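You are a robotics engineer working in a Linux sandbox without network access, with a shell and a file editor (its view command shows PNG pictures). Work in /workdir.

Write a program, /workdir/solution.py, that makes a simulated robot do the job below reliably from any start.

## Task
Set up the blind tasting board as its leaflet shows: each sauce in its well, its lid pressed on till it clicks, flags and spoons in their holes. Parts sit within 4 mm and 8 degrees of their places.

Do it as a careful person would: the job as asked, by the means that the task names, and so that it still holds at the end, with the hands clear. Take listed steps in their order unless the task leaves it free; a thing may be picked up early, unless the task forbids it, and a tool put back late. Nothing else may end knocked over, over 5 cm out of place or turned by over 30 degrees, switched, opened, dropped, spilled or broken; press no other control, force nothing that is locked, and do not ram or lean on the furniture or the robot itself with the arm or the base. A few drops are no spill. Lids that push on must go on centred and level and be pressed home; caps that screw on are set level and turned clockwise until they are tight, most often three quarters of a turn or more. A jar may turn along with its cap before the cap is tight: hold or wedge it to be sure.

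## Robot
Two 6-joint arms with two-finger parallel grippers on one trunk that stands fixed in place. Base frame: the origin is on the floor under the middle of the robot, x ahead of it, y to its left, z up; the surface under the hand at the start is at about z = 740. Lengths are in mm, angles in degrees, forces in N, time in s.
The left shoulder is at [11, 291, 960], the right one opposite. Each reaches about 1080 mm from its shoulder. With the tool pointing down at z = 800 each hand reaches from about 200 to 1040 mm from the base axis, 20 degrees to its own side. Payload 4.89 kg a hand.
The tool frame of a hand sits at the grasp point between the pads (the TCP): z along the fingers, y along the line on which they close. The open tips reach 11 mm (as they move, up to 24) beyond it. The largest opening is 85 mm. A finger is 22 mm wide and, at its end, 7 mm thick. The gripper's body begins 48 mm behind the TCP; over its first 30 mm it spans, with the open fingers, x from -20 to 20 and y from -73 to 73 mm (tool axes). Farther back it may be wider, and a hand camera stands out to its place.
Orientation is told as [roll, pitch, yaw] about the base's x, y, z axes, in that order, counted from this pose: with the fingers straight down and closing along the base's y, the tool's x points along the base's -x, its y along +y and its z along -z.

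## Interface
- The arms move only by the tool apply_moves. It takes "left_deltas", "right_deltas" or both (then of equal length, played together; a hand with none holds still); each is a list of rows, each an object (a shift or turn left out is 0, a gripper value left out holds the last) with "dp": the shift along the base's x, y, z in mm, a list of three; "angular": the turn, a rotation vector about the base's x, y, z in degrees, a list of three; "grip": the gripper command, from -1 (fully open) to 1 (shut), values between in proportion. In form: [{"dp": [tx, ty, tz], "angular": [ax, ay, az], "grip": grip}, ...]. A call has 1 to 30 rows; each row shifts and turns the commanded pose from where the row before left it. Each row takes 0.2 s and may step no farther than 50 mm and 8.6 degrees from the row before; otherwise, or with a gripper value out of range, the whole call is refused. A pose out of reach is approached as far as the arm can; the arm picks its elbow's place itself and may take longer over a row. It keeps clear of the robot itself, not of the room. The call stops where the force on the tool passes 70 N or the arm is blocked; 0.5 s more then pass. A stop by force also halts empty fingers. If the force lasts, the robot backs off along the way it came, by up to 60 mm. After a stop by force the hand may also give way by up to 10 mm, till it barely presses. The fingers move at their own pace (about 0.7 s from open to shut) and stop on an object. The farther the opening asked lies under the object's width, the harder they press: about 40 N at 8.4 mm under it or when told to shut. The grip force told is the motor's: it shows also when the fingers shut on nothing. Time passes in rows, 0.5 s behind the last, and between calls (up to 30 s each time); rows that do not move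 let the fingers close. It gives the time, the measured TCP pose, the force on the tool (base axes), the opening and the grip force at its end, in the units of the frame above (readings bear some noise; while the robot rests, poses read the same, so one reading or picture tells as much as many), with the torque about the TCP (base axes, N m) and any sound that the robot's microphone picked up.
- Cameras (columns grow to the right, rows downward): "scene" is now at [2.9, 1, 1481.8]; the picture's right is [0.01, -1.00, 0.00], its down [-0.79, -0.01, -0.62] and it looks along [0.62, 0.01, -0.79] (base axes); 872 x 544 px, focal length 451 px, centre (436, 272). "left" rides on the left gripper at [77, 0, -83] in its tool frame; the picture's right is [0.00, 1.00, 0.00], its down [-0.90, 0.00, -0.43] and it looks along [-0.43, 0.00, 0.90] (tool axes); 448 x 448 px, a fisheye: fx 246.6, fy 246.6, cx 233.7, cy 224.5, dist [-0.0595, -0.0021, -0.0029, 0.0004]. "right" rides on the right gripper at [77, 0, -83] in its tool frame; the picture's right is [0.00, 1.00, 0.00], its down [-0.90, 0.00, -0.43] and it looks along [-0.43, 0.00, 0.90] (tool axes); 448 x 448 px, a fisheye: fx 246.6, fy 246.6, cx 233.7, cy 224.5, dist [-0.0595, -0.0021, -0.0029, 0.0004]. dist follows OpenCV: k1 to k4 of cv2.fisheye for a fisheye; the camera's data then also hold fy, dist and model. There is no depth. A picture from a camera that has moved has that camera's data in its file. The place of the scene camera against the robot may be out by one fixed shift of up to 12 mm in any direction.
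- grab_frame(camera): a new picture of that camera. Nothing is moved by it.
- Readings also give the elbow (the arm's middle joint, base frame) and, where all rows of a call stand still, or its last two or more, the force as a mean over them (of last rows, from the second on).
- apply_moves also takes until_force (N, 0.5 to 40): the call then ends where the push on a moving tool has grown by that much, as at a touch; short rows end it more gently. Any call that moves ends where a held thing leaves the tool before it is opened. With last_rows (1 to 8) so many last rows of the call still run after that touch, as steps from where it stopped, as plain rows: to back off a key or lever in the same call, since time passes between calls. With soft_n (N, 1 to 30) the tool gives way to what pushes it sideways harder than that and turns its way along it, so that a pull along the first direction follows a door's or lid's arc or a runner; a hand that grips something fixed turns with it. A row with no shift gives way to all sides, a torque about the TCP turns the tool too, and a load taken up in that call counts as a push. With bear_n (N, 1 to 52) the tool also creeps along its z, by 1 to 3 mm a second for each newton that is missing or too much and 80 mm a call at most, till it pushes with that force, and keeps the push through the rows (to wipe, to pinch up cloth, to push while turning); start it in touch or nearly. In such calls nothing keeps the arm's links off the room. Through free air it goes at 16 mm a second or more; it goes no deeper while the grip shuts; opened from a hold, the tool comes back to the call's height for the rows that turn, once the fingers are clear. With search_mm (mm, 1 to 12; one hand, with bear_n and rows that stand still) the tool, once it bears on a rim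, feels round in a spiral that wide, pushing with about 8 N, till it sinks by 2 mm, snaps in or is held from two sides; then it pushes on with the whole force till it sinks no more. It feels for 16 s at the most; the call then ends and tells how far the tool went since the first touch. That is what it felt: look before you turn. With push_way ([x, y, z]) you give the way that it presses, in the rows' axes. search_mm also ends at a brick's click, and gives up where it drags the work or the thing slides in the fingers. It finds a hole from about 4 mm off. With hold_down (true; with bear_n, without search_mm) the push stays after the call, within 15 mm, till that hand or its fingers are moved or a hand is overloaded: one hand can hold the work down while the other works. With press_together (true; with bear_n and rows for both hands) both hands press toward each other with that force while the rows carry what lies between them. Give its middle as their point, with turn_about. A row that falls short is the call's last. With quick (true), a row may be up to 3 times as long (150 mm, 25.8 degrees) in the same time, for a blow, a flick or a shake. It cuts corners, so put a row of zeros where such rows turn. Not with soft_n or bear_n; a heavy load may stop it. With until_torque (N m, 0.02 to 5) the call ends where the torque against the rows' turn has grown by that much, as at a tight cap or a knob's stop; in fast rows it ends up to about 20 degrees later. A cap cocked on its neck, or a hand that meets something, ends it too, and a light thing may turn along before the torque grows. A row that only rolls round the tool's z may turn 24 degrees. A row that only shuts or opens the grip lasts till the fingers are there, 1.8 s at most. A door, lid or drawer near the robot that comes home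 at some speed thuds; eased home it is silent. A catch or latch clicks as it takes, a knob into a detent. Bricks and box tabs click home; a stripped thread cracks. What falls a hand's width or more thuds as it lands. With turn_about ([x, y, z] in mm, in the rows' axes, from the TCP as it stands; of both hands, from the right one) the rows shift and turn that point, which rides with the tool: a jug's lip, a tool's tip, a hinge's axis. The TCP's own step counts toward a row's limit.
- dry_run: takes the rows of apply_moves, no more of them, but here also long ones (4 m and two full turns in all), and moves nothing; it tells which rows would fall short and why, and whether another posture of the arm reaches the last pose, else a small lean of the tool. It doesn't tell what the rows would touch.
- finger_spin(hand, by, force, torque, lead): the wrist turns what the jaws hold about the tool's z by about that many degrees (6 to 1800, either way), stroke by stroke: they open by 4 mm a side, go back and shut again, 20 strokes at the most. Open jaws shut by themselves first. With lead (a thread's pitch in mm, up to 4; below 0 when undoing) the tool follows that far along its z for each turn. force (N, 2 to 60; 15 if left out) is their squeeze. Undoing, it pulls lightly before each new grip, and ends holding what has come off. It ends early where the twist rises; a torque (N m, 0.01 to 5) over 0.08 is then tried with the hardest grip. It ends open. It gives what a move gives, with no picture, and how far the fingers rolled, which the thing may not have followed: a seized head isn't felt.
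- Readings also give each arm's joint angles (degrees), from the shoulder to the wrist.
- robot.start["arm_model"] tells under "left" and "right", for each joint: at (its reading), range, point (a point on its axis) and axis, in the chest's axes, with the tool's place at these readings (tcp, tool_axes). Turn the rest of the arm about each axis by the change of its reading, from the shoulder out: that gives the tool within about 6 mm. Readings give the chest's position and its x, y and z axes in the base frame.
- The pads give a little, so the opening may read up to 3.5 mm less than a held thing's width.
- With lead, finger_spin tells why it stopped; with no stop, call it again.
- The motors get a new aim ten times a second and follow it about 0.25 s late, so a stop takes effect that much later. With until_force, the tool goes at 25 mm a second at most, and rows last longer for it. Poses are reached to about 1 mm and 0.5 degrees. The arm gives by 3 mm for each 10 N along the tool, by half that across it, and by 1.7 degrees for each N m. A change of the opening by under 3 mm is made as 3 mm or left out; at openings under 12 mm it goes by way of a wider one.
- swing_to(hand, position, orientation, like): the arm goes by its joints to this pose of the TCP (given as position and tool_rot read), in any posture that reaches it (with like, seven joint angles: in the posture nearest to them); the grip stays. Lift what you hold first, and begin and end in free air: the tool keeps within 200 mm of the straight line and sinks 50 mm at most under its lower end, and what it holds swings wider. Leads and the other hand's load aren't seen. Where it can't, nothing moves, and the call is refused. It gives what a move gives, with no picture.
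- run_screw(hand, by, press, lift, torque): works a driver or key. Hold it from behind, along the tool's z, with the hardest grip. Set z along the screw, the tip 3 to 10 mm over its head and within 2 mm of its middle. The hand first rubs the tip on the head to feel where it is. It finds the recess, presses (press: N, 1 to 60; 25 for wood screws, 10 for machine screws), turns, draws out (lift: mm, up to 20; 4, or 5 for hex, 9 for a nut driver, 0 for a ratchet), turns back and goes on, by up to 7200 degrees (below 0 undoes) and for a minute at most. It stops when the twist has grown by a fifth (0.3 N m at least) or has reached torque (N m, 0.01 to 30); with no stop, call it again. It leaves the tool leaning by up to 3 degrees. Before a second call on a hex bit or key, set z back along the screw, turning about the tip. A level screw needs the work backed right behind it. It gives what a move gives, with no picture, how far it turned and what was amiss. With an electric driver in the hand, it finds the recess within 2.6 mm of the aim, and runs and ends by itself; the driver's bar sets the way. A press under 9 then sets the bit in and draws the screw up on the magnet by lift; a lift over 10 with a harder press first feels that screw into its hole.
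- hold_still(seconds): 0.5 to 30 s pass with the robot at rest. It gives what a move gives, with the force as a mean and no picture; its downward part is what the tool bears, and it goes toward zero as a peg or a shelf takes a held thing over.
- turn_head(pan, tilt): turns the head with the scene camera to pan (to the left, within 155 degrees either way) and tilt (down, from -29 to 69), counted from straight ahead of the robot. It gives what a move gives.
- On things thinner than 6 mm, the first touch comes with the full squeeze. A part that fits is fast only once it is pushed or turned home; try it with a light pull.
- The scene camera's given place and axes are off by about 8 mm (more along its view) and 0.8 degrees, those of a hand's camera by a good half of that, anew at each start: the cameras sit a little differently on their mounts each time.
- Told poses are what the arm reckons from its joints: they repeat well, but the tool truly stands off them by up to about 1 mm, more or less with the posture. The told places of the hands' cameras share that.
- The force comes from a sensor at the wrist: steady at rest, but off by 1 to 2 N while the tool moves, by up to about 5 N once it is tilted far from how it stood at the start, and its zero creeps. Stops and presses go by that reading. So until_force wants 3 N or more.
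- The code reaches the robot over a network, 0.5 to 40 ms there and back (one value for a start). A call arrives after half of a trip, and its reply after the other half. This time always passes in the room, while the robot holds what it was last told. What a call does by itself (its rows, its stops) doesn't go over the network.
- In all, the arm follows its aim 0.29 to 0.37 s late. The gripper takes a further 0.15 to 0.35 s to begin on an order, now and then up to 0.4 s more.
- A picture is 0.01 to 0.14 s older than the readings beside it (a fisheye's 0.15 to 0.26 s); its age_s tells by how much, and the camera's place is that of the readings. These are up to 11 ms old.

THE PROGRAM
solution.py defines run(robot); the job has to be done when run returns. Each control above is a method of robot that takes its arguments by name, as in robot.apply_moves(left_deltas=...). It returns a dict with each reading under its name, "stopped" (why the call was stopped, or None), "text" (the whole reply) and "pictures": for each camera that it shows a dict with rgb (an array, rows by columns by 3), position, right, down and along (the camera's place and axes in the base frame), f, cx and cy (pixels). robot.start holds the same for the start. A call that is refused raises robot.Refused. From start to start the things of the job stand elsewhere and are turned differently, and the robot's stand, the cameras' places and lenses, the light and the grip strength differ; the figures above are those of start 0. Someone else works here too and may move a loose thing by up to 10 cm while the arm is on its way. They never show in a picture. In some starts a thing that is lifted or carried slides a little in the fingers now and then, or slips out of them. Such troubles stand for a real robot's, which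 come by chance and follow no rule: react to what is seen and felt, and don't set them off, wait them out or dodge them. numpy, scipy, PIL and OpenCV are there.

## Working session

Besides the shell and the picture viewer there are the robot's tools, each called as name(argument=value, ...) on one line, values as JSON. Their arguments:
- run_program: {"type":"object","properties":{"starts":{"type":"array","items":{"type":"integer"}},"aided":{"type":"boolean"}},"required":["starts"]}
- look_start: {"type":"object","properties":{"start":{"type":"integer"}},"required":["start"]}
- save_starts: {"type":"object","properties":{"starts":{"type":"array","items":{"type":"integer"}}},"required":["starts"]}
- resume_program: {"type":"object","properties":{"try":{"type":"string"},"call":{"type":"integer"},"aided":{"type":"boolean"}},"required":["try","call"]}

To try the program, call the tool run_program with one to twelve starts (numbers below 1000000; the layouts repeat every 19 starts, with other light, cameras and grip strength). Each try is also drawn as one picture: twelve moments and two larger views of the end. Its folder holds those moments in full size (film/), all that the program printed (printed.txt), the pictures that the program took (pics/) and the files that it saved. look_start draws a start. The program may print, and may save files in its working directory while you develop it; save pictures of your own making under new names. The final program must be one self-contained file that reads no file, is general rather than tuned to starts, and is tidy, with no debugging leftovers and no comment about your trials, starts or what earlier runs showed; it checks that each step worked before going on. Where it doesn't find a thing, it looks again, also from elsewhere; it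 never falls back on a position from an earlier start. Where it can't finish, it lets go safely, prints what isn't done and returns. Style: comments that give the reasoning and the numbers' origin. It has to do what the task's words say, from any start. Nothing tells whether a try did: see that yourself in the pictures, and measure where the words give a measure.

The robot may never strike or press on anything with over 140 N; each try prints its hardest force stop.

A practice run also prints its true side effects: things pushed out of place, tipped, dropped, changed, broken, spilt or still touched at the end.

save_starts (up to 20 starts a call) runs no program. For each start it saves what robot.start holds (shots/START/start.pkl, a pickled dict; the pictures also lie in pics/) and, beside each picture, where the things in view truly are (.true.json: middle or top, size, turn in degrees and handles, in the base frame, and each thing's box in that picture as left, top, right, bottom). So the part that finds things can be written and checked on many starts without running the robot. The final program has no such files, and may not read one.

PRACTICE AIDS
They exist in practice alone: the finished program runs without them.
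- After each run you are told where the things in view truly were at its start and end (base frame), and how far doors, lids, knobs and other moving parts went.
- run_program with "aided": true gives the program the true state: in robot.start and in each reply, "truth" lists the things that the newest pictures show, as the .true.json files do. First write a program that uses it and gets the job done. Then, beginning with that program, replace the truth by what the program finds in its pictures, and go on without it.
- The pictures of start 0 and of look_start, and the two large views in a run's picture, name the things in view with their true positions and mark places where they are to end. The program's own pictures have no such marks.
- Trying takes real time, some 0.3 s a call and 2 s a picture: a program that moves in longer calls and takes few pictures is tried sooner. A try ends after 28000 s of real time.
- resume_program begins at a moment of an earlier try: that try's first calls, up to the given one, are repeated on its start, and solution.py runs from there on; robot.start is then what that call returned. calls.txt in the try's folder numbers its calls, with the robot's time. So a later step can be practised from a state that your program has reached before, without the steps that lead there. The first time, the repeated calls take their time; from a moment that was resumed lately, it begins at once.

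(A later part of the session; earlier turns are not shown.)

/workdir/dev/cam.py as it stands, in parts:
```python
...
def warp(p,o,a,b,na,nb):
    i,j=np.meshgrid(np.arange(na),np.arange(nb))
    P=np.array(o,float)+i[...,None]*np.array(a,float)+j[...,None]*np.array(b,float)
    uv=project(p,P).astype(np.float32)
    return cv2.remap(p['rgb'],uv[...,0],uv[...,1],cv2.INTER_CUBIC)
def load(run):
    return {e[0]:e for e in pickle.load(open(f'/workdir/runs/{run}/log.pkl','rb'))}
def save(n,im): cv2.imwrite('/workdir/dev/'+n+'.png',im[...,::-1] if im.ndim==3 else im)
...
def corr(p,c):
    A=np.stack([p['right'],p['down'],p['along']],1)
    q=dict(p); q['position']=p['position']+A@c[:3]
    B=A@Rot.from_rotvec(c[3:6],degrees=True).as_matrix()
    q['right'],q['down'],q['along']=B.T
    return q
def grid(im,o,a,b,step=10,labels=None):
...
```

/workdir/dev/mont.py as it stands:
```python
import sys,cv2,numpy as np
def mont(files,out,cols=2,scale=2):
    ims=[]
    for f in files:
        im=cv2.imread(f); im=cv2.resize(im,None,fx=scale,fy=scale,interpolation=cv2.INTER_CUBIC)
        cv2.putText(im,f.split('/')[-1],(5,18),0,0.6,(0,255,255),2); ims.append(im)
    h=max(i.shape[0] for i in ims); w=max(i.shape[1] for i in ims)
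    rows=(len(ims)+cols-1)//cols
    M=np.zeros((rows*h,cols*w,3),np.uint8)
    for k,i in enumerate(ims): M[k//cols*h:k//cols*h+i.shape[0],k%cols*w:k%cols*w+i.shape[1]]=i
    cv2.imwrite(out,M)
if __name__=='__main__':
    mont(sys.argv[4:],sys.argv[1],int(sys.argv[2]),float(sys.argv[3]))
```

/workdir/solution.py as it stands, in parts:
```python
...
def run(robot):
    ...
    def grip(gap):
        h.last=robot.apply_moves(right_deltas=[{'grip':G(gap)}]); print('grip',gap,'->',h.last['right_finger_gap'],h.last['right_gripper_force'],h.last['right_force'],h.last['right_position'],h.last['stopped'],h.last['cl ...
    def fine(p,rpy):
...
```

run_program(starts=[0], aided=true)

```text
start 0: the program ran to its end; ended at 99 s after 108 calls; force stops 4, the hardest at 70 N; side effects: flight flag2 is still touched; picture: runs/005_start0/film.png
truly, at the start (base frame, mm): barbecue sauce sample middle [428.0, -156.0, 760.0], turned -122.0 degrees; pink flag middle [696.0, 5.0, 786.0], turned -94.0 degrees; mustard sample middle [775.0, -54.0, 760.0], turned -137.0 degrees; blue flag middle [703.0, 136.0, 786.0], turned -94.0 degrees; ketchup sample middle [423.0, -246.0, 760.0], turned -168.0 degrees; white flag middle [688.0, -87.0, 786.0], turned -94.0 degrees; relish sample middle [764.0, -266.0, 760.0], turned 95.0 degrees; purple flag middle [704.0, 89.0, 786.0], turned -94.0 degrees; burger sauce sample middle [493.0, -257.0, 760.0], turned 111.0 degrees; black flag middle [691.0, -43.0, 786.0], turned -94.0 degrees; mayonnaise sample middle [616.0, -267.0, 760.0], turned 169.0 degrees; teal flag middle [697.0, 45.0, 786.0], turned -94.0 degrees; tasting spoon middle [685.0, -129.0, 798.0], turned -94.0 degrees; tasting spoon middle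 [682.0, -173.0, 798.0], turned -94.0 degrees; sample lid middle [715.0, 254.0, 746.0], turned -80.0 degrees; sample lid middle [409.0, -65.0, 746.0], turned -96.0 degrees
truly, at the end (base frame, mm): barbecue sauce sample middle [428.0, -156.0, 760.0], turned -122.0 degrees; pink flag middle [696.0, 5.0, 786.0], turned -95.0 degrees; mustard sample middle [775.0, -54.0, 760.0], turned -137.0 degrees; blue flag middle [703.0, 136.0, 786.0], turned -95.0 degrees; ketchup sample middle [423.0, -246.0, 760.0], turned -168.0 degrees; white flag middle [584.0, -94.0, 808.0], turned -90.0 degrees; relish sample middle [764.0, -266.0, 760.0], turned 95.0 degrees; purple flag middle [703.0, 89.0, 786.0], turned -95.0 degrees; burger sauce sample middle [493.0, -257.0, 760.0], turned 111.0 degrees; black flag middle [689.0, -43.0, 786.0], turned -95.0 degrees; mayonnaise sample middle [551.0, -279.0, 760.0], turned 167.0 degrees; teal flag middle [696.0, 45.0, 786.0], turned -95.0 degrees; tasting spoon middle [684.0, -129.0, 798.0], turned -95.0 degrees; tasting spoon middle [680.0, -172.0, 798.0], turned -95.0 degrees; sample lid middle [715.0, 254.0, 746.0], turned -80.0 degrees; sample lid middle [520.0, -54.0, 772.0], turned -97.0 degrees
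.0], 'size': [28.0, 5.0, 84.0], 'yaw': -94.0, 'tilt': 3, 'foot_top_z': [743.0, 829.0]}]
goto right [686.5 -88.5 870. ] None -> [686.2, -88.4, 869.2] [0.0, 0.0, 85.6] [-0.2, 0.2, -0.6] 4.8 36.8 None 83.8 []
goto right [686.5 -88.5 930. ] None -> [686.4, -87.9, 930.0] [0.1, 0.0, 85.6] [-0.1, 0.1, -0.5] 4.8 36.9 None 84.8 []
   truth [{'name': 'white flag', 'centre': [687.0, -86.0, 884.0], 'size': [28.0, 5.0, 84.0], 'yaw': -94.0, 'tilt': 3, 'foot_top_z': [842.0, 927.0]}]
goto right [ 520 -120  930] None -> [519.6, -120.9, 930.0] [0.0, 0.0, 85.5] [0.4, 0.4, -0.4] 4.8 37.0 None 86.5 []
goto right [ 520 -100 1020] [0, 0, 0] -> [519.4, -99.5, 1021.0] [0.0, 0.1, 0.2] [-0.2, -0.1, -0.5] 4.8 36.8 None 89.3 []
goto right [ 520 -100 1020] [0, 0, 90] -> [520.9, -99.2, 1019.0] [0.0, 0.0, 89.9] [0.0, 0.2, -0.2] 4.8 37.2 None 92.4 []
goto right [ 520 -120  930] None -> [520.5, -119.8, 930.1] [0.0, 0.0, 89.9] [0.1, 0.2, -0.2] 4.8 37.0 None 93.7 []
goto right [584.  -96.8 900. ] [0, 0, 90] -> [583.2, -97.1, 900.0] [0.1, 0.0, 89.9] [-0.6, -0.3, -0.2] 4.8 36.9 None 94.7 []
goto right [584.  -96.8 862. ] [0, 0, 90] -> [584.8, -96.8, 863.0] [0.0, 0.0, 89.9] [-0.3, 0.5, 0.1] 4.8 37.4 None 95.5 []
goto right [584.  -96.8 862. ] [0, 0, 90] -> [583.9, -97.2, 861.3] [0.0, 0.0, 90.4] [0.1, 0.0, 0.4] 4.8 36.4 None 96.3 []
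goto right [584.  -96.8 862. ] [0, 0, 90] -> [583.9, -96.2, 861.3] [0.0, 0.0, 89.9] [-0.4, -0.2, -0.2] 4.8 36.9 None 97.2 []
   truth [{'name': 'white flag', 'centre': [584.0, -94.0, 815.0], 'size': [28.0, 5.0, 84.0], 'yaw': -90.0, 'tilt': 3, 'foot_top_z': [772.0, 858.0]}]
goto right [584.  -96.8 830. ] None -> [583.9, -96.1, 854.4] [0.0, 0.0, 89.9] [-0.4, 0.5, 1.0] 4.8 37.5 stopped in row 6 (right hand): the force on the tool changed by as much as was asked; the commanded pose now lies on the row's line, as far along as the tool got 99.0 []
    {"right joints allow a turn about the tool's z of": [240.0, -100.0], 'stops so far': '4, the hardest at 70 N', 'stopped in row 6 (right hand)': "the force on the tool changed by as much as was asked; the commanded pose now lies on the row's line, as far along as the tool got"} ['stops so far: 4, the hardest at 70 N', "stopped in row 6 (right hand): the force on the tool changed by as much as was asked; the commanded pose now lies on the row's line, as far along as the tool got"]
   truth [{'name': 'white flag', 'centre': [584.0, -94.0, 808.0], 'size': [28.0, 5.0, 84.0], 'yaw': -90.0, 'tilt': 3, 'foot_top_z': [765.0, 851.0]}]
```

```bash
cd /workdir; cut -c1-420 runs/005_start0/printed.txt | sed "s/the force on the tool changed by as much as was asked; the commanded pose now lies on the row's line, as far along as the tool got/FORCE/g; s/'size': \[[^]]*\], //g" | head -90; d=runs/005_start0; python3 dev/mont.py dev/m1.png 4 1 $d/x_jar_held0.png $d/x_jar_a.png $d/x_jar_over.png $d/x_jar_done.png $d/x_lid_held0.png $d/x_lid_a.png $d/x_lid_over.png $d/x_lid_done.png $d/x_flag_pre.png $d/x_flag_pre2.png $d/x_flag_held0.png $d/x_flag_held1.png $d/x_flag_a.png $d/x_flag_b.png $d/x_flag_over.png $d/x_flag_in.png
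```

```text
goto left [ 520  260 1050] [0, 0, 0] -> [520.2, 260.5, 1049.3] [-0.2, -0.1, 0.0] [-0.1, -0.7, -0.3] 85.2 0.2 None 1.6 []
goto left [ 520   80 1000] [-90, 0, 0] -> [520.3, 84.6, 1002.0] [-88.1, 0.0, 0.2] [-0.1, -3.8, 1.0] 85.2 0.2 None 4.7 []
goto right [ 520 -120  960] [0, 0, 0] -> [519.7, -119.7, 959.4] [-0.2, 0.0, 0.0] [-0.3, 0.2, -0.2] 85.2 0.2 None 6.9 []
goto right [ 520 -120  960] [0, 0, 90] -> [520.2, -120.0, 960.9] [0.1, -0.1, 89.9] [0.1, 0.6, -0.2] 85.2 0.0 None 10.0 []
grip 56 -> 56.1 0.1 [0.2, 0.3, -0.2] [520.2, -120.0, 960.8] None 11.5
grip 42 -> 42.0 0.1 [0.2, 0.3, 0.0] [520.2, -120.0, 960.8] None 12.8
grip 16 -> 15.9 0.1 [0.2, 0.3, -0.2] [520.2, -120.0, 960.8] None 14.3
grip 0 -> 0.0 30.2 [0.5, 0.3, -0.1] [520.2, -120.0, 960.8] None 15.8
goto right [ 616 -267  900] [0, 0, 0] -> [616.3, -267.1, 900.3] [0.2, 0.0, 0.4] [-0.5, 0.3, 0.1] 60.3 0.1 None 18.9 []
goto right [ 616 -267  800] None -> [616.2, -266.8, 799.8] [0.2, 0.1, 0.3] [-0.2, 0.3, 0.0] 60.3 0.0 None 20.1 []
goto right [ 616 -267  776] [0, 0, 0] -> [615.1, -266.7, 775.3] [-0.3, 0.0, -0.2] [0.1, 0.2, -0.1] 60.3 0.1 None 20.9 []
goto right [ 616 -267  776] [0, 0, 0] -> [617.0, -266.4, 776.5] [0.1, -0.1, 0.3] [-0.1, 0.0, -0.1] 60.3 0.1 None 21.7 []
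goto right [ 616 -267  776] [0, 0, 0] -> [615.8, -267.5, 776.2] [0.1, 0.0, -0.2] [-0.4, 0.6, -0.4] 60.3 0.2 None 22.5 []
grip 38 -> 38.4 0.1 [-0.6, 0.7, -0.4] [615.8, -267.5, 776.2] None 23.9
goto right [ 616 -267  850] None -> [616.2, -267.7, 849.6] [0.1, -0.1, -0.2] [-0.3, -0.1, -1.3] 38.4 0.1 None 25.1 []
goto right [ 520 -120  930] None -> [519.6, -119.7, 930.6] [0.0, -0.1, -0.2] [0.1, -0.2, -0.7] 38.4 0.0 None 26.6 []
goto right [ 520 -100 1020] [0, 0, 0] -> [519.8, -99.7, 1019.6] [0.1, -0.1, -0.2] [-0.6, 0.6, -0.7] 38.4 0.1 None 27.9 []
goto right [ 520 -100 1020] [0, 0, 90] -> [520.4, -99.8, 1019.6] [-0.1, 0.1, 90.1] [-0.1, 0.1, 0.3] 38.4 0.0 None 30.9 []
goto right [ 520 -120  930] None -> [519.9, -120.4, 930.4] [0.0, 0.1, 90.2] [-0.6, 0.7, 0.4] 38.4 0.1 None 32.2 []
goto right [520.  -53.9 850. ] [0, 0, 0] -> [519.7, -54.2, 849.5] [-0.1, 0.3, 0.0] [-0.2, -0.5, 0.1] 38.4 0.0 None 35.3 []
goto right [520.  -53.9 808. ] [0, 0, 0] -> [519.6, -54.1, 807.7] [-0.1, -0.2, 0.0] [-0.3, -0.1, 0.7] 38.4 0.0 None 36.3 []
goto right [520.  -53.9 808. ] [0, 0, 0] -> [520.5, -52.9, 808.0] [-0.1, -0.2, 0.0] [-0.1, -0.2, 0.1] 38.4 0.0 None 37.1 []
goto right [520.  -53.9 808. ] [0, 0, 0] -> [519.7, -54.3, 808.1] [0.4, 0.3, 0.1] [0.4, 0.1, 0.2] 38.4 0.1 None 37.9 []
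   truth [{'name': 'mayonnaise sample', 'centre': [551.0, -279.0, 760.0], 'yaw': 167.0, 'tilt': 0, 'foot_top_z': [740.0, 781.0]}]
goto right [520.  -53.9 786. ] None -> [520.0, -54.0, 789.0] [0.4, 0.3, 0.0] [-0.4, -0.7, 0.6] 38.4 0.0 stopped in row 12 (right hand): FORCE 41.3 []
    {"right joints allow a turn about the tool's z of": [150.0, -200.0], 'stopped in row 12 (right hand)': "FORCE"} ["stopped in row 12 (right hand): FORCE"]
grip 56 -> 55.5 0.1 [-0.5, -0.5, -0.2] [519.9, -54.0, 789.0] None 42.6
goto right [520.  -53.9 850. ] None -> [520.0, -54.0, 850.6] [0.4, 0.2, 0.0] [-0.2, -0.2, -0.6] 55.5 0.1 None 43.6 []
   truth [{'name': 'mayonnaise sample', 'centre': [551.0, -279.0, 760.0], 'yaw': 167.0, 'tilt': 0, 'foot_top_z': [740.0, 781.0]}]
goto right [409 -65 850] [0, 0, 0] -> [408.4, -65.3, 849.3] [-0.1, -0.4, 0.0] [0.1, -0.2, 0.4] 62.4 0.0 None 44.9 []
goto right [409 -65 790] None -> [409.3, -65.2, 790.1] [-0.1, -0.1, 0.0] [0.0, 0.5, 0.0] 62.4 0.1 None 46.0 []
goto right [409 -65 764] [0, 0, 0] -> [409.6, -64.9, 764.0] [-0.1, -0.1, 0.0] [-0.1, -0.1, 0.0] 62.4 0.1 None 46.8 []
goto right [409 -65 764] [0, 0, 0] -> [408.5, -65.1, 763.9] [-0.1, -0.2, 0.0] [0.0, -0.1, 0.2] 62.4 0.0 None 47.5 []
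goto right [409 -65 764] [0, 0, 0] -> [409.2, -64.9, 764.0] [-0.1, 0.3, 0.0] [-0.2, 0.4, 0.0] 62.4 0.1 None 48.4 []
grip 41 -> 45.3 19.1 [-0.6, 0.3, -0.2] [409.3, -64.9, 764.1] None 49.6
goto right [409 -65 850] None -> [408.4, -65.2, 850.1] [0.4, 0.4, 0.0] [-0.3, 0.3, -0.3] 45.3 19.4 None 50.9 []
goto right [ 520 -120  930] None -> [520.5, -120.4, 930.3] [0.4, 0.4, 0.0] [-0.4, 0.3, -0.4] 45.3 19.2 None 52.3 []
goto right [ 520 -100 1020] [0, 0, 0] -> [520.0, -99.5, 1019.8] [-0.1, 0.1, 0.0] [-0.1, 0.1, -0.7] 45.3 18.8 None 53.5 []
goto right [ 520 -100 1020] [0, 0, 90] -> [520.0, -99.5, 1019.9] [0.0, 0.0, 89.9] [-0.4, 0.3, -0.6] 45.3 19.0 None 56.6 []
goto right [ 520 -120  930] None -> [519.8, -119.6, 929.3] [-0.2, 0.0, 90.1] [-0.7, 0.3, 0.2] 45.3 19.2 None 57.9 []
goto right [520.  -53.9 850. ] [0, 0, 0] -> [520.1, -53.1, 850.4] [0.1, 0.0, -0.2] [-0.2, -0.5, -0.3] 45.3 19.3 None 60.9 []
goto right [520.  -53.9 824. ] [0, 0, 0] -> [519.6, -55.0, 823.4] [0.1, 0.0, -0.1] [-0.6, 0.0, 0.1] 45.3 19.1 None 61.7 []
goto right [520.  -53.9 824. ] [0, 0, 0] -> [519.9, -53.7, 825.0] [-0.4, 0.0, 0.4] [0.0, 0.1, -0.3] 45.3 19.0 None 62.5 []
goto right [520.  -53.9 824. ] [0, 0, 0] -> [519.9, -53.8, 823.8] [0.1, 0.0, -0.1] [0.0, 0.1, -0.2] 45.3 19.4 None 63.3 []
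   truth [{'name': 'sample lid', 'centre': [715.0, 254.0, 746.0], 'yaw': -80.0, 'tilt': 0, 'foot_top_z': [740.0, 752.0]}, {'name': 'sample lid', 'centre': [520.0, -54.0, 806.0], 'yaw': -96.0, 'tilt': 0, 'foot_top_z': [800.0, 813.0]}]
goto right [520.  -53.9 805. ] None -> [520.9, -53.7, 805.3] [0.1, 0.0, -0.1] [-0.4, 0.3, 0.1] 45.3 19.7 None 66.6 []
    {"right joints allow a turn about the tool's z of": [150.0, -200.0]} []
   truth [{'name': 'sample lid', 'centre': [715.0, 254.0, 746.0], 'yaw': -80.0, 'tilt': 0, 'foot_top_z': [740.0, 752.0]}, {'name': 'sample lid', 'centre': [520.0, -54.0, 787.0], 'yaw': -96.0, 'tilt': 0, 'foot_top_z': [781.0, 794.0]}]
bear 10 [520.6, -53.6, 790.0] [-1.2, 0.5, 5.8] 45.3 None 68.4
    {'left_mean force': [-0.13, -3.94, 1.05], 'right_mean force': [-0.19, 0.12, 1.9], "right joints allow a turn about the tool's z of": [150.0, -200.0]} []
   truth [{'name': 'sample lid', 'centre': [715.0, 254.0, 746.0], 'yaw': -80.0, 'tilt': 0, 'foot_top_z': [740.0, 752.0]}, {'name': 'sample lid', 'centre': [520.0, -54.0, 772.0], 'yaw': -96.0, 'tilt': 0, 'foot_top_z': [766.0, 779.0]}]
bear 20 [520.8, -53.5, 789.4] [0.3, 0.5, 0.8] 45.3 stopped in row 4 (right hand): the force on the tool passed its limit at 70 N (the readings are from after the stop); the commanded pose is now the measured one 69.7
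    {'left_mean force': [-0.1, -3.91, 1.03], 'right_mean force': [-3.11, -1.83, 14.01], "right joints allow a turn about the tool's z of": [150.0, -200.0], 'stops so far': '1, the hardest at 70 N', 'stopped in row 4 (right hand)': 'the force on the tool passed its limit at 70 N (the readings are from after the stop); the commanded pose is now the measured one'} ['stops so far: 1, the hardest at 70 N', 'stopped in row
   truth [{'name': 'sample lid', 'centre': [715.0, 254.0, 746.0], 'yaw': -80.0, 'tilt': 0, 'foot_top_z': [740.0, 752.0]}, {'name': 'sample lid', 'centre': [520.0, -54.0, 773.0], 'yaw': -96.0, 'tilt': 0, 'foot_top_z': [767.0, 780.0]}]
bear 30 [520.9, -53.4, 788.2] [0.0, 0.2, 0.5] 45.3 stopped in row 1 (right hand): the force on the tool passed its limit at 70 N (the readings are from after the stop); the commanded pose is now the measured one 70.2
    {"right joints allow a turn about the tool's z of": [150.0, -200.0], 'stops so far': '2, the hardest at 70 N', 'stopped in row 1 (right hand)': 'the force on the tool passed its limit at 70 N (the readings are from after the stop); the commanded pose is now the measured one'} ['stops so far: 2, the hardest at 70 N', 'stopped in row 1 (right hand): the force on the tool passed its limit at 70 N (the readings are f
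   truth [{'name': 'sample lid', 'centre': [715.0, 254.0, 746.0], 'yaw': -80.0, 'tilt': 0, 'foot_top_z': [740.0, 752.0]}, {'name': 'sample lid', 'centre': [520.0, -53.0, 773.0], 'yaw': -96.0, 'tilt': 0, 'foot_top_z': [766.0, 779.0]}]
bear 40 [520.7, -54.2, 788.6] [-0.3, -2.0, -1.3] 45.3 stopped in row 1 (right hand): the force on the tool passed its limit at 70 N (the readings are from after the stop); the commanded pose is now the measured one 70.8
    {"right joints allow a turn about the tool's z of": [150.0, -200.0], 'stops so far': '3, the hardest at 70 N', 'stopped in row 1 (right hand)': 'the force on the tool passed its limit at 70 N (the readings are from after the stop); the commanded pose is now the measured one'} ['stops so far: 3, the hardest at 70 N', 'stopped in row 1 (right hand): the force on the tool passed its limit at 70 N (the readings are f
   truth [{'name': 'sample lid', 'centre': [715.0, 254.0, 746.0], 'yaw': -80.0, 'tilt': 0, 'foot_top_z': [740.0, 752.0]}, {'name': 'sample lid', 'centre': [520.0, -54.0, 773.0], 'yaw': -97.0, 'tilt': 0, 'foot_top_z': [766.0, 779.0]}]
bear 50 [520.7, -53.6, 788.3] [0.0, 0.1, 1.0] 45.3 stopped in row 3 (right hand): the force on the tool passed its limit at 70 N (the readings are from after the stop); the commanded pose is now the measured one 71.7
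    {'left_mean force': [0.2, -4.07, 0.62], 'right_mean force': [-2.0, -0.12, 7.86], "right joints allow a turn about the tool's z of": [150.0, -200.0], 'stops so far': '4, the hardest at 70 N', 'stopped in row 3 (right hand)': 'the force on the tool passed its limit at 70 N (the readings are from after the stop); the commanded pose is now the measured one'} ['stops so far: 4, the hardest at 70 N', 'stopped in row 3 
   truth [{'name': 'sample lid', 'centre': [715.0, 254.0, 746.0], 'yaw': -80.0, 'tilt': 0, 'foot_top_z': [740.0, 752.0]}, {'name': 'sample lid', 'centre': [520.0, -53.0, 773.0], 'yaw': -96.0, 'tilt': 0, 'foot_top_z': [766.0, 779.0]}]
grip 60 -> 60.3 0.0 [0.0, 0.5, 0.2] [520.7, -53.6, 788.1] None 73.2
goto right [520.  -53.9 870. ] None -> [520.1, -54.6, 869.8] [0.1, 0.0, -0.1] [-0.1, 0.0, -1.2] 60.3 0.0 None 74.4 []
   truth [{'name': 'sample lid', 'centre': [715.0, 254.0, 746.0], 'yaw': -80.0, 'tilt': 0, 'foot_top_z': [740.0, 752.0]}, {'name': 'sample lid', 'centre': [520.0, -54.0, 772.0], 'yaw': -97.0, 'tilt': 0, 'foot_top_z': [766.0, 778.0]}]
   truth [{'name': 'mayonnaise sample', 'centre': [551.0, -279.0, 760.0], 'yaw': 167.0, 'tilt': 0, 'foot_top_z': [740.0, 781.0]}]
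goto right [688 -87 890] [0, 0, 86] -> [688.9, -85.9, 889.9] [-0.2, -0.1, 86.2] [-0.5, 0.4, 0.4] 20.4 0.1 None 77.4 []
goto right [686.5 -88.5 860. ] None -> [686.2, -88.4, 860.2] [-0.2, -0.1, 86.1] [-0.3, 0.0, 0.7] 20.4 0.1 None 78.2 []
goto right [686.5 -88.5 832. ] [0, 0, 86] -> [686.1, -88.5, 831.3] [0.0, 0.0, 86.1] [-0.1, 0.1, 0.6] 20.4 0.0 None 79.1 []
goto right [686.5 -88.5 832. ] [0, 0, 86] -> [686.8, -88.7, 832.3] [0.0, 0.0, 86.1] [-0.5, 0.9, 0.0] 20.4 0.1 None 79.9 []
goto right [686.5 -88.5 832. ] [0, 0, 86] -> [686.8, -88.7, 832.3] [0.0, 0.0, 85.6] [-0.6, 0.5, 0.0] 20.4 0.1 None 80.7 []
grip 0 -> 4.8 37.7 [-0.2, 0.7, 0.4] [687.0, -88.7, 832.3] None 82.2
   truth [{'name': 'white flag', 'centre': [688.0, -87.0, 786.0], 'yaw': -94.0, 'tilt': 3, 'foot_top_z': [743.0, 829.0]}]
goto right [686.5 -88.5 870. ] None -> [686.2, -88.4, 869.2] [0.0, 0.0, 85.6] [-0.2, 0.2, -0.6] 4.8 36.8 None 83.8 []
goto right [686.5 -88.5 930. ] None -> [686.4, -87.9, 930.0] [0.1, 0.0, 85.6] [-0.1, 0.1, -0.5] 4.8 36.9 None 84.8 []
   truth [{'name': 'white flag', 'centre': [687.0, -86.0, 884.0], 'yaw': -94.0, 'tilt': 3, 'foot_top_z': [842.0, 927.0]}]
goto right [ 520 -120  930] None -> [519.6, -120.9, 930.0] [0.0, 0.0, 85.5] [0.4, 0.4, -0.4] 4.8 37.0 None 86.5 []
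goto right [ 520 -100 1020] [0, 0, 0] -> [519.4, -99.5, 1021.0] [0.0, 0.1, 0.2] [-0.2, -0.1, -0.5] 4.8 36.8 None 89.3 []
goto right [ 520 -100 1020] [0, 0, 90] -> [520.9, -99.2, 1019.0] [0.0, 0.0, 89.9] [0.0, 0.2, -0.2] 4.8 37.2 None 92.4 []
goto right [ 520 -120  930] None -> [520.5, -119.8, 930.1] [0.0, 0.0, 89.9] [0.1, 0.2, -0.2] 4.8 37.0 None 93.7 []
goto right [584.  -96.8 900. ] [0, 0, 90] -> [583.2, -97.1, 900.0] [0.1, 0.0, 89.9] [-0.6, -0.3, -0.2] 4.8 36.9 None 94.7 []
goto right [584.  -96.8 862. ] [0, 0, 90] -> [584.8, -96.8, 863.0] [0.0, 0.0, 89.9] [-0.3, 0.5, 0.1] 4.8 37.4 None 95.5 []
goto right [584.  -96.8 862. ] [0, 0, 90] -> [583.9, -97.2, 861.3] [0.0, 0.0, 90.4] [0.1, 0.0, 0.4] 4.8 36.4 None 96.3 []
goto right [584.  -96.8 862. ] [0, 0, 90] -> [583.9, -96.2, 861.3] [0.0, 0.0, 89.9] [-0.4, -0.2, -0.2] 4.8 36.9 None 97.2 []
   truth [{'name': 'white flag', 'centre': [584.0, -94.0, 815.0], 'yaw': -90.0, 'tilt': 3, 'foot_top_z': [772.0, 858.0]}]
goto right [584.  -96.8 830. ] None -> [583.9, -96.1, 854.4] [0.0, 0.0, 89.9] [-0.4, 0.5, 1.0] 4.8 37.5 stopped in row 6 (right hand): FORCE 99.0 []
    {"right joints allow a turn about the tool's z of": [240.0, -100.0], 'stops so far': '4, the hardest at 70 N', 'stopped in row 6 (right hand)': "FORCE"} ['stops so far: 4, the hardest at 70 N', "stopped in row 6 (right hand): the force on the tool changed by as much as was asked; the comman
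   truth [{'name': 'white flag', 'centre': [584.0, -94.0, 808.0], 'yaw': -90.0, 'tilt': 3, 'foot_top_z': [765.0, 851.0]}]
```

View /workdir/dev/m1.png

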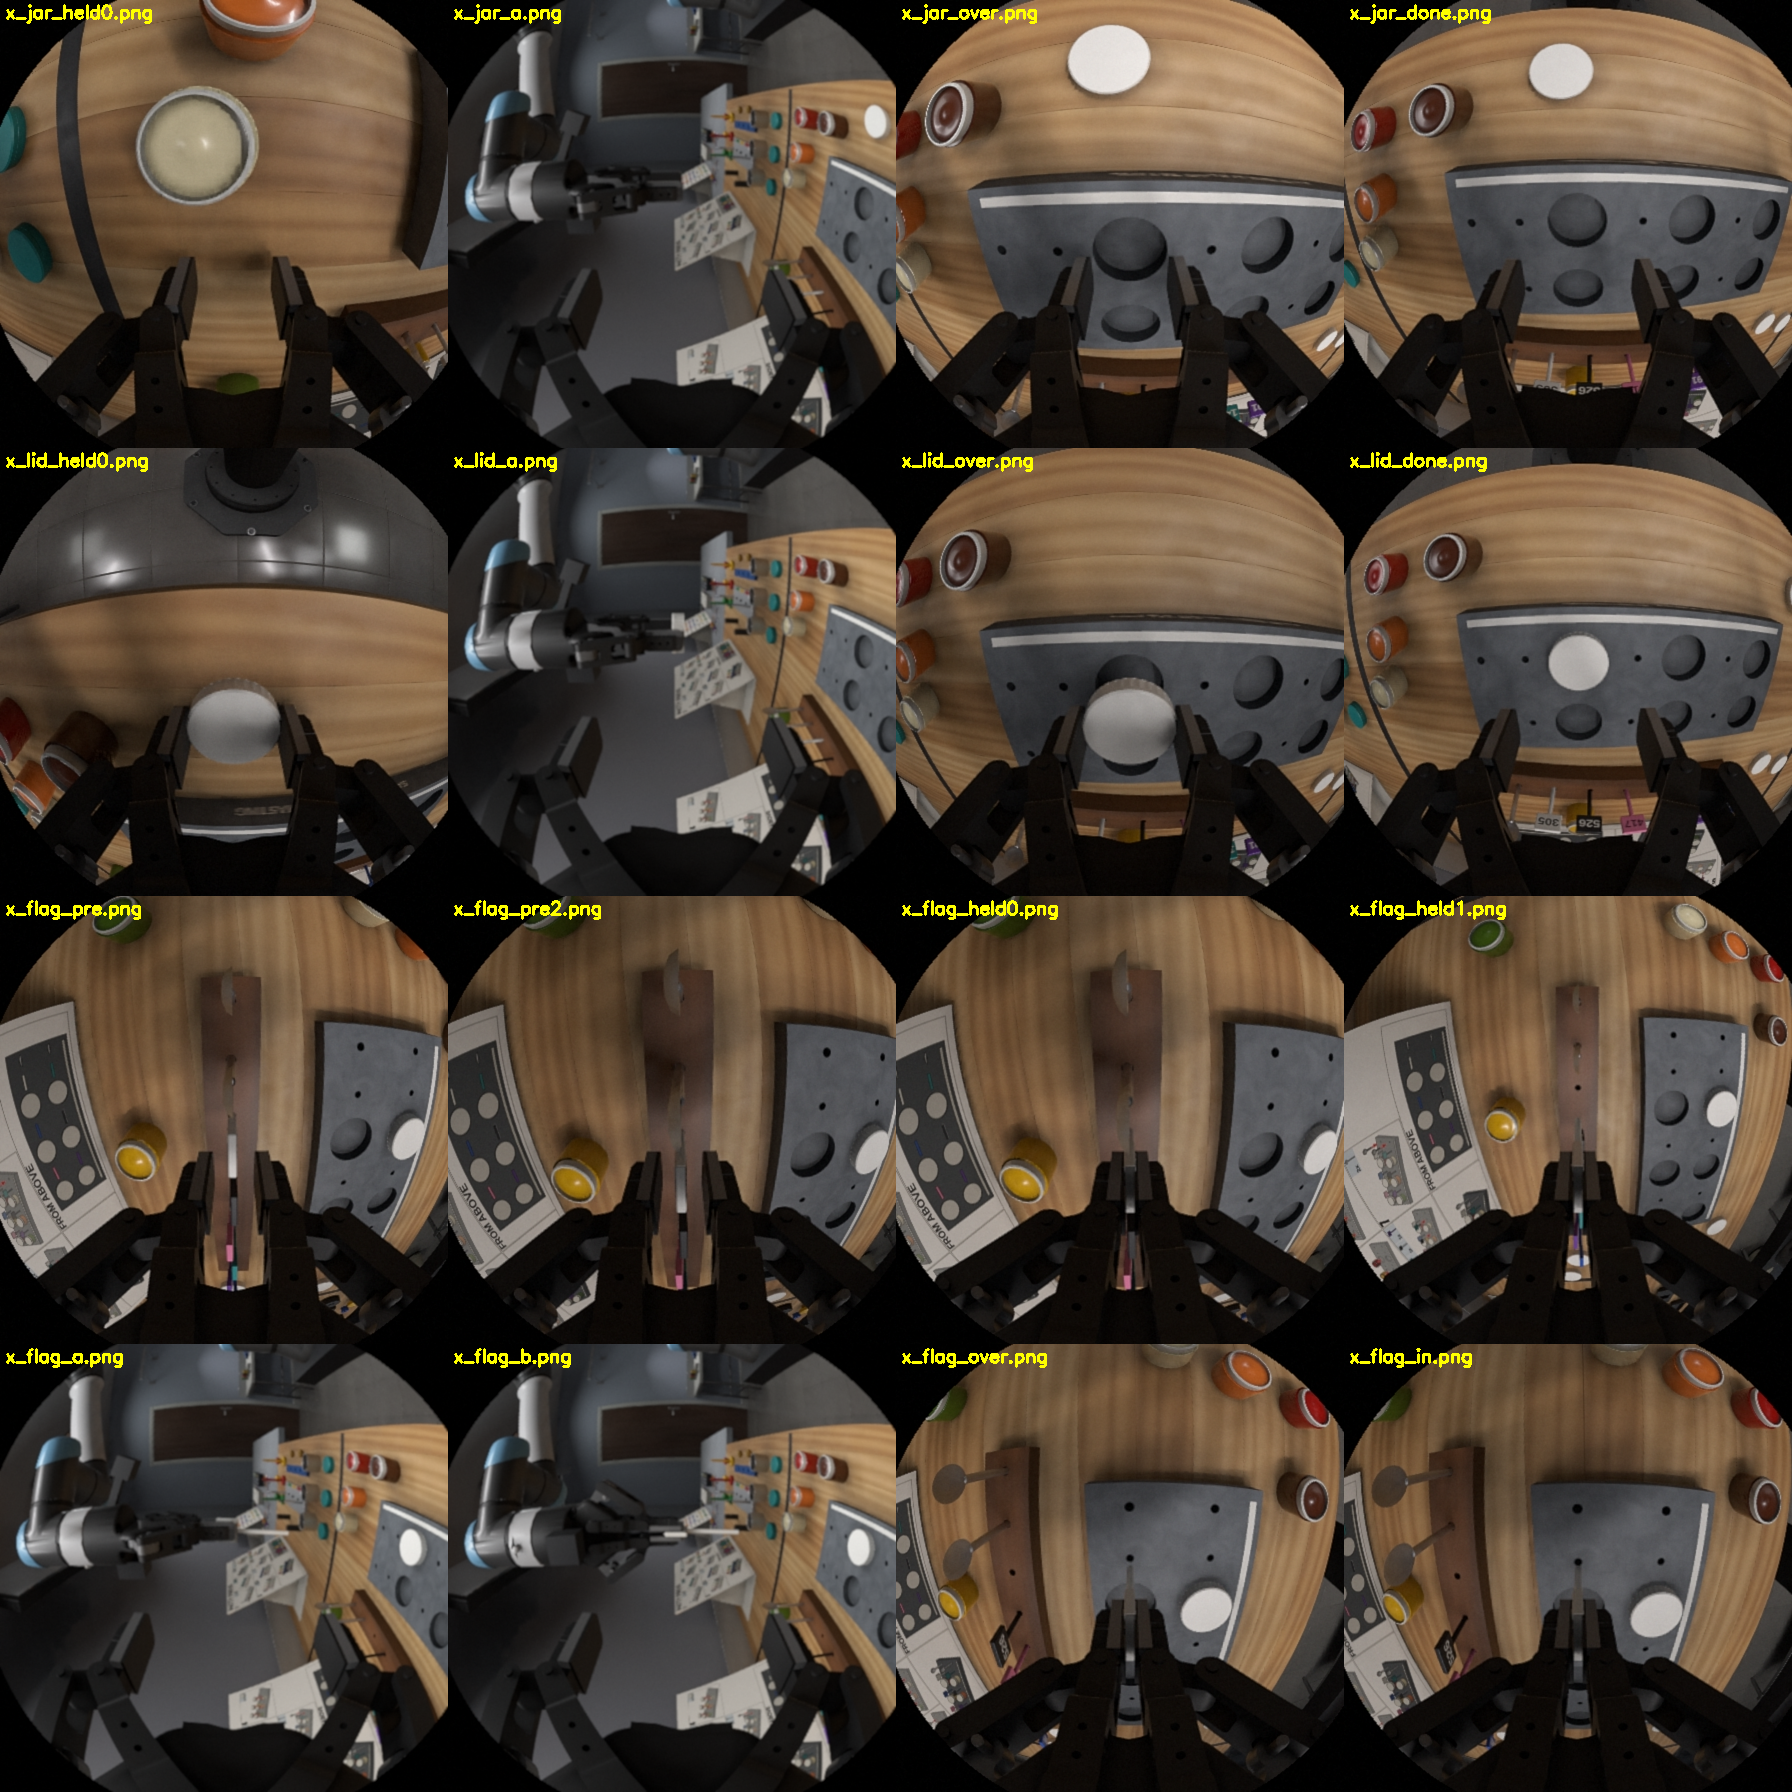

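```bash
cd /workdir/dev; cat > geo2.py <<'E'
from cam import *
L=load('005_start0'); C=pickle.load(open('ba.pkl','rb'))
def side(n,s=0.4,w=260,z0=150,h=250):
    p=corr(L[n][2],C['left'][0]); t=np.array(L[n][3]['right_position'])
    im=warp(p,t+[w/2,0,z0],[-s,0,0],[0,0,-s],int(w/s),int(h/s))
    im=(255*(im/255.)**0.55).astype(np.uint8)
    im=grid(im,(w/2,z0),-s,-s,20); cv2.putText(im,n,(40,50),0,0.6,(255,255,0),2); return im
ims=[side(n,0.45) for n in ['g_side','g_85','g_56','g_42','g_16','g_0','lid_a','flag_a','flag_b']]
save('m1',np.vstack([np.hstack(ims[i*3:i*3+3]) for i in range(3)]))
E
python3 geo2.py
```

```text
(no output)
```

View /workdir/dev/m1.png

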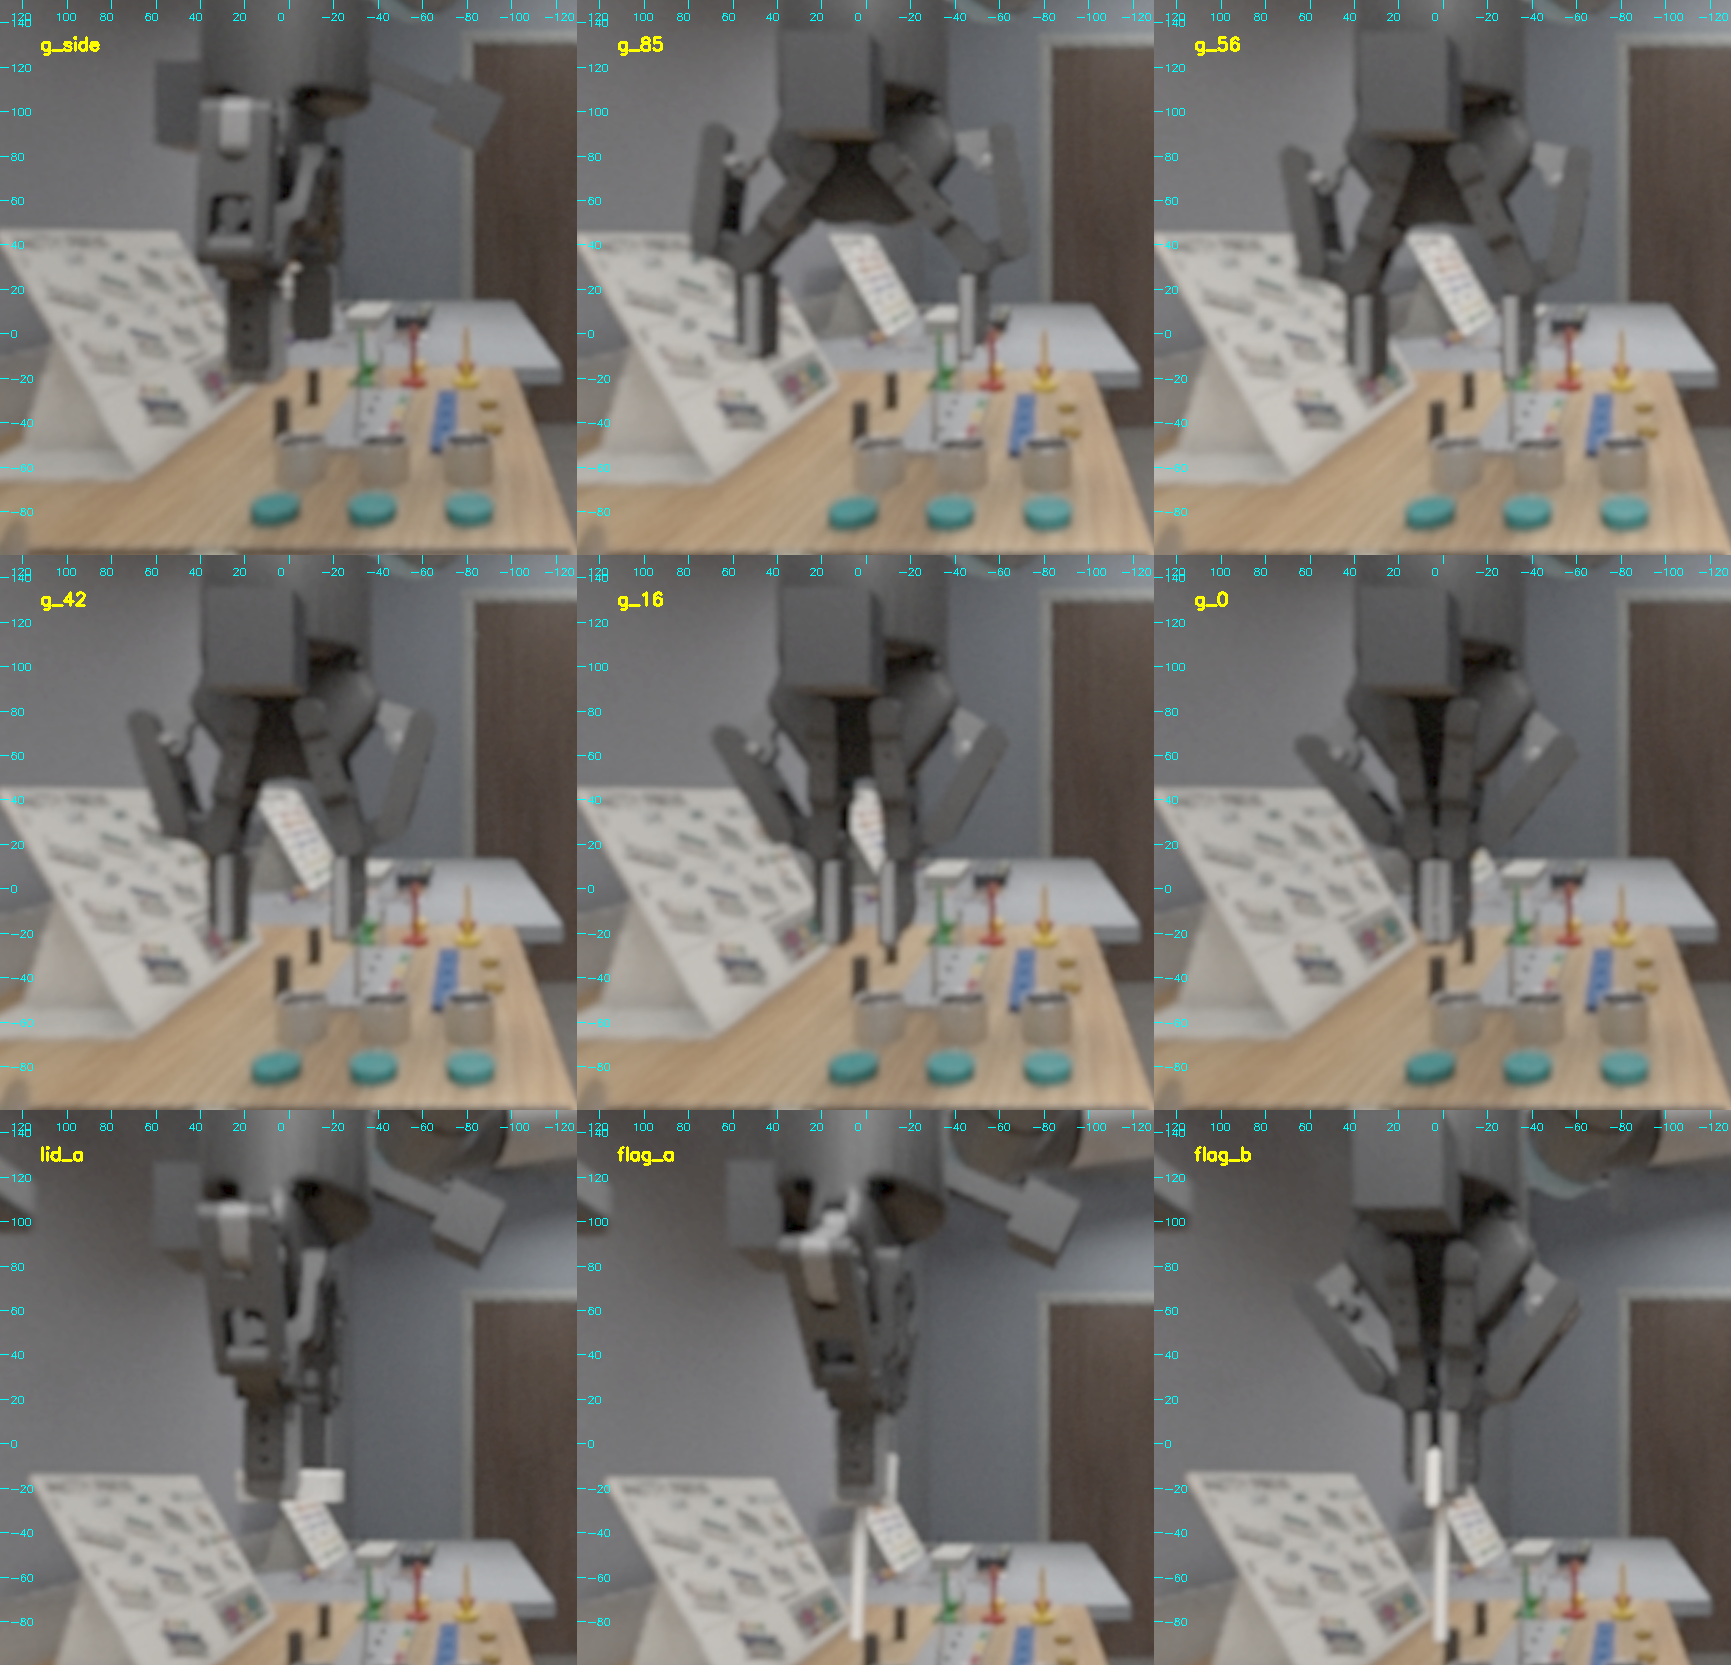

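```bash
cd /workdir; cat > dev/explib.py <<'E'
import numpy as np, pickle, time
from scipy.spatial.transform import Rotation as Rot
from PIL import Image
np.set_printoptions(precision=2,suppress=True,linewidth=200)
def G(gap): return float(np.clip(1-gap/42.6,-1,1))
class H:
    def __init__(s,robot):
        s.r=robot; s.last=robot.start; s.n=0; s.log=[]
        s.cmd={a:s.pose(a) for a in ('left','right')}
    def pose(s,h):
        return np.array(s.last[h+'_position'],float), Rot.from_euler('xyz',s.last[h+'_tool_rot'],degrees=True)
    def say(s,tag,h):
        r=s.last
        ex={k:(v[:60] if isinstance(v,str) else v) for k,v in r.items() if k not in s.r.start and k!='truth' and 'allow' not in k and not k.startswith('stopped in') and not k.startswith('left' if h=='right' else 'right')}
        print(tag,'->',r[h+'_position'],r[h+'_tool_rot'],'F',r[h+'_force'],'T',r[h+'_torque'],r[h+'_finger_gap'],r[h+'_gripper_force'],(r['stopped'] or '')[:200].replace("the force on the tool changed by as much as was asked; the commanded pose now lies on the row's line, as far along as the tool got",'FORCE'),r['clock'],ex or '')
    def goto(s,h,p,rpy=None,grip=None,step=40,tail=0,**kw):
        p0,R0=s.cmd[h]
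        R1=R0 if rpy is None else Rot.from_euler('xyz',rpy,degrees=True)
        rv=(R1*R0.inv()).as_rotvec(degrees=True); d=np.array(p)-p0
        n=int(max(1,np.ceil(np.linalg.norm(d)/step),np.ceil(np.linalg.norm(rv)/8)))
        row={'dp':list(d/n),'angular':list(rv/n)}
        if grip is not None: row['grip']=grip
        rows=[row]*n+[{}]*tail
        while rows:
            s.last=s.r.apply_moves(**{h+'_deltas':rows[:30]},**kw); rows=rows[30:]
            if s.last['stopped']: break
        s.cmd[h]=s.pose(h) if s.last['stopped'] else (np.array(p,float),R1)
        s.say(f'goto {h} {np.round(p,1)} err {s.pose(h)[0]-np.array(p)}',h)
        return s.last
    def call(s,h,tag,rows,sync=True,**kw):
        s.last=s.r.apply_moves(**{h+'_deltas':rows},**kw); s.say(tag,h)
        if sync: s.cmd[h]=s.pose(h)
    def grip(s,h,gap): s.call(h,f'grip {gap}',[{'grip':G(gap)}],sync=False)
    def truth(s,name,cam='right'):
        r=s.r.grab_frame(camera=cam)
        T=[t for t in r['truth'] if name in t['name']]
        print('   truth',[(t['name'],t['centre'],t['yaw'],t['tilt'],t['foot_top_z']) for t in T]); return T
    def pic(s,c,name):
        r=s.r.grab_frame(camera=c)
        p=r['pictures'][c]
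        s.log.append((name,c,p,{k:v for k,v in s.last.items() if k!='pictures'},r.get('truth')))
        pickle.dump(s.log,open('log.pkl','wb'))
        Image.fromarray(p['rgb']).save(f'x_{name}.png')
        return r
E
cat dev/explib.py > solution.py; cat >> solution.py <<'E'
def run(robot):
    h=H(robot); a='right'
    h.goto('left',[450,420,1050],[0,0,0])
    h.goto(a,[520,-54,900],[0,0,0],grip=G(60))
    for p in ([520,-54,890],[520,-54,880],[520,-54,879],[520,-54,878],[520,-54,877],[520.3,-54,877],[520.6,-54,877],[520.9,-54,877],[521.2,-54,877],[521.2,-53.7,877],[521.2,-53.4,877],[521.2,-53.1,877],[520,-54,877],[520,-54,876.9],[520,-54,876.8],[520,-54,876.8],[520,-54,866],[520,-54,856]):
        h.goto(a,p,step=2)
    h.goto(a,[520,-54,850],step=2,until_force=5)
    h.goto(a,[520,-54,840],step=2,until_force=5)
    h.goto(a,[616,-267,850]); h.truth('mayo')
    h.goto(a,[616,-267,820]); c=h.truth('mayo')[0]['centre']
    h.goto(a,[c[0],c[1],820]); h.pic(a,'jar_pre'); c=h.truth('mayo')[0]['centre']
    h.goto(a,[c[0],c[1],778],step=15); h.grip(a,37); h.pic(a,'jar_held0')
    h.goto(a,[c[0],c[1],850]); h.goto(a,[520,-53.9,850]); h.pic(a,'jar_hi'); h.goto(a,[520,-53.9,810]); h.pic(a,'jar_over'); h.truth('mayo')
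    h.goto(a,[520,-53.9,786],step=2,until_force=5); h.pic(a,'jar_in'); h.truth('mayo')
    h.call(a,'search',[{}]*3,bear_n=8,search_mm=3); h.truth('mayo')
    h.grip(a,56); h.goto(a,[520,-53.9,850]); h.pic(a,'jar_done'); h.truth('mayo')
    h.goto(a,[409,-65,850],[0,0,0],grip=G(62)); h.goto(a,[409,-65,790]); h.pic(a,'lid_pre'); h.truth('lid'); h.goto(a,[409,-65,764],step=10); h.grip(a,36); h.pic(a,'lid_held0')
    h.goto(a,[409,-65,850]); h.goto(a,[520,-53.9,850],[0,0,0]); h.goto(a,[520,-53.9,824],[0,0,0]); h.pic(a,'lid_over'); h.truth('lid')
    h.goto(a,[520,-53.9,800],step=1.5,until_force=5); h.pic(a,'lid_on'); h.truth('lid')
    for k in range(14):
        p=h.cmd[a][0]; h.goto(a,p-[0,0,1.0],tail=2)
        if h.last['right_force'][2]>50 or h.last['stopped']: break
    h.truth('lid')
    h.pic(a,'lid_pressed'); h.goto(a,h.pose(a)[0]); h.grip(a,60); h.goto(a,[520,-53.9,870]); h.pic(a,'lid_done'); h.truth('lid'); h.truth('mayo')
E
```

```text
(no output)
```

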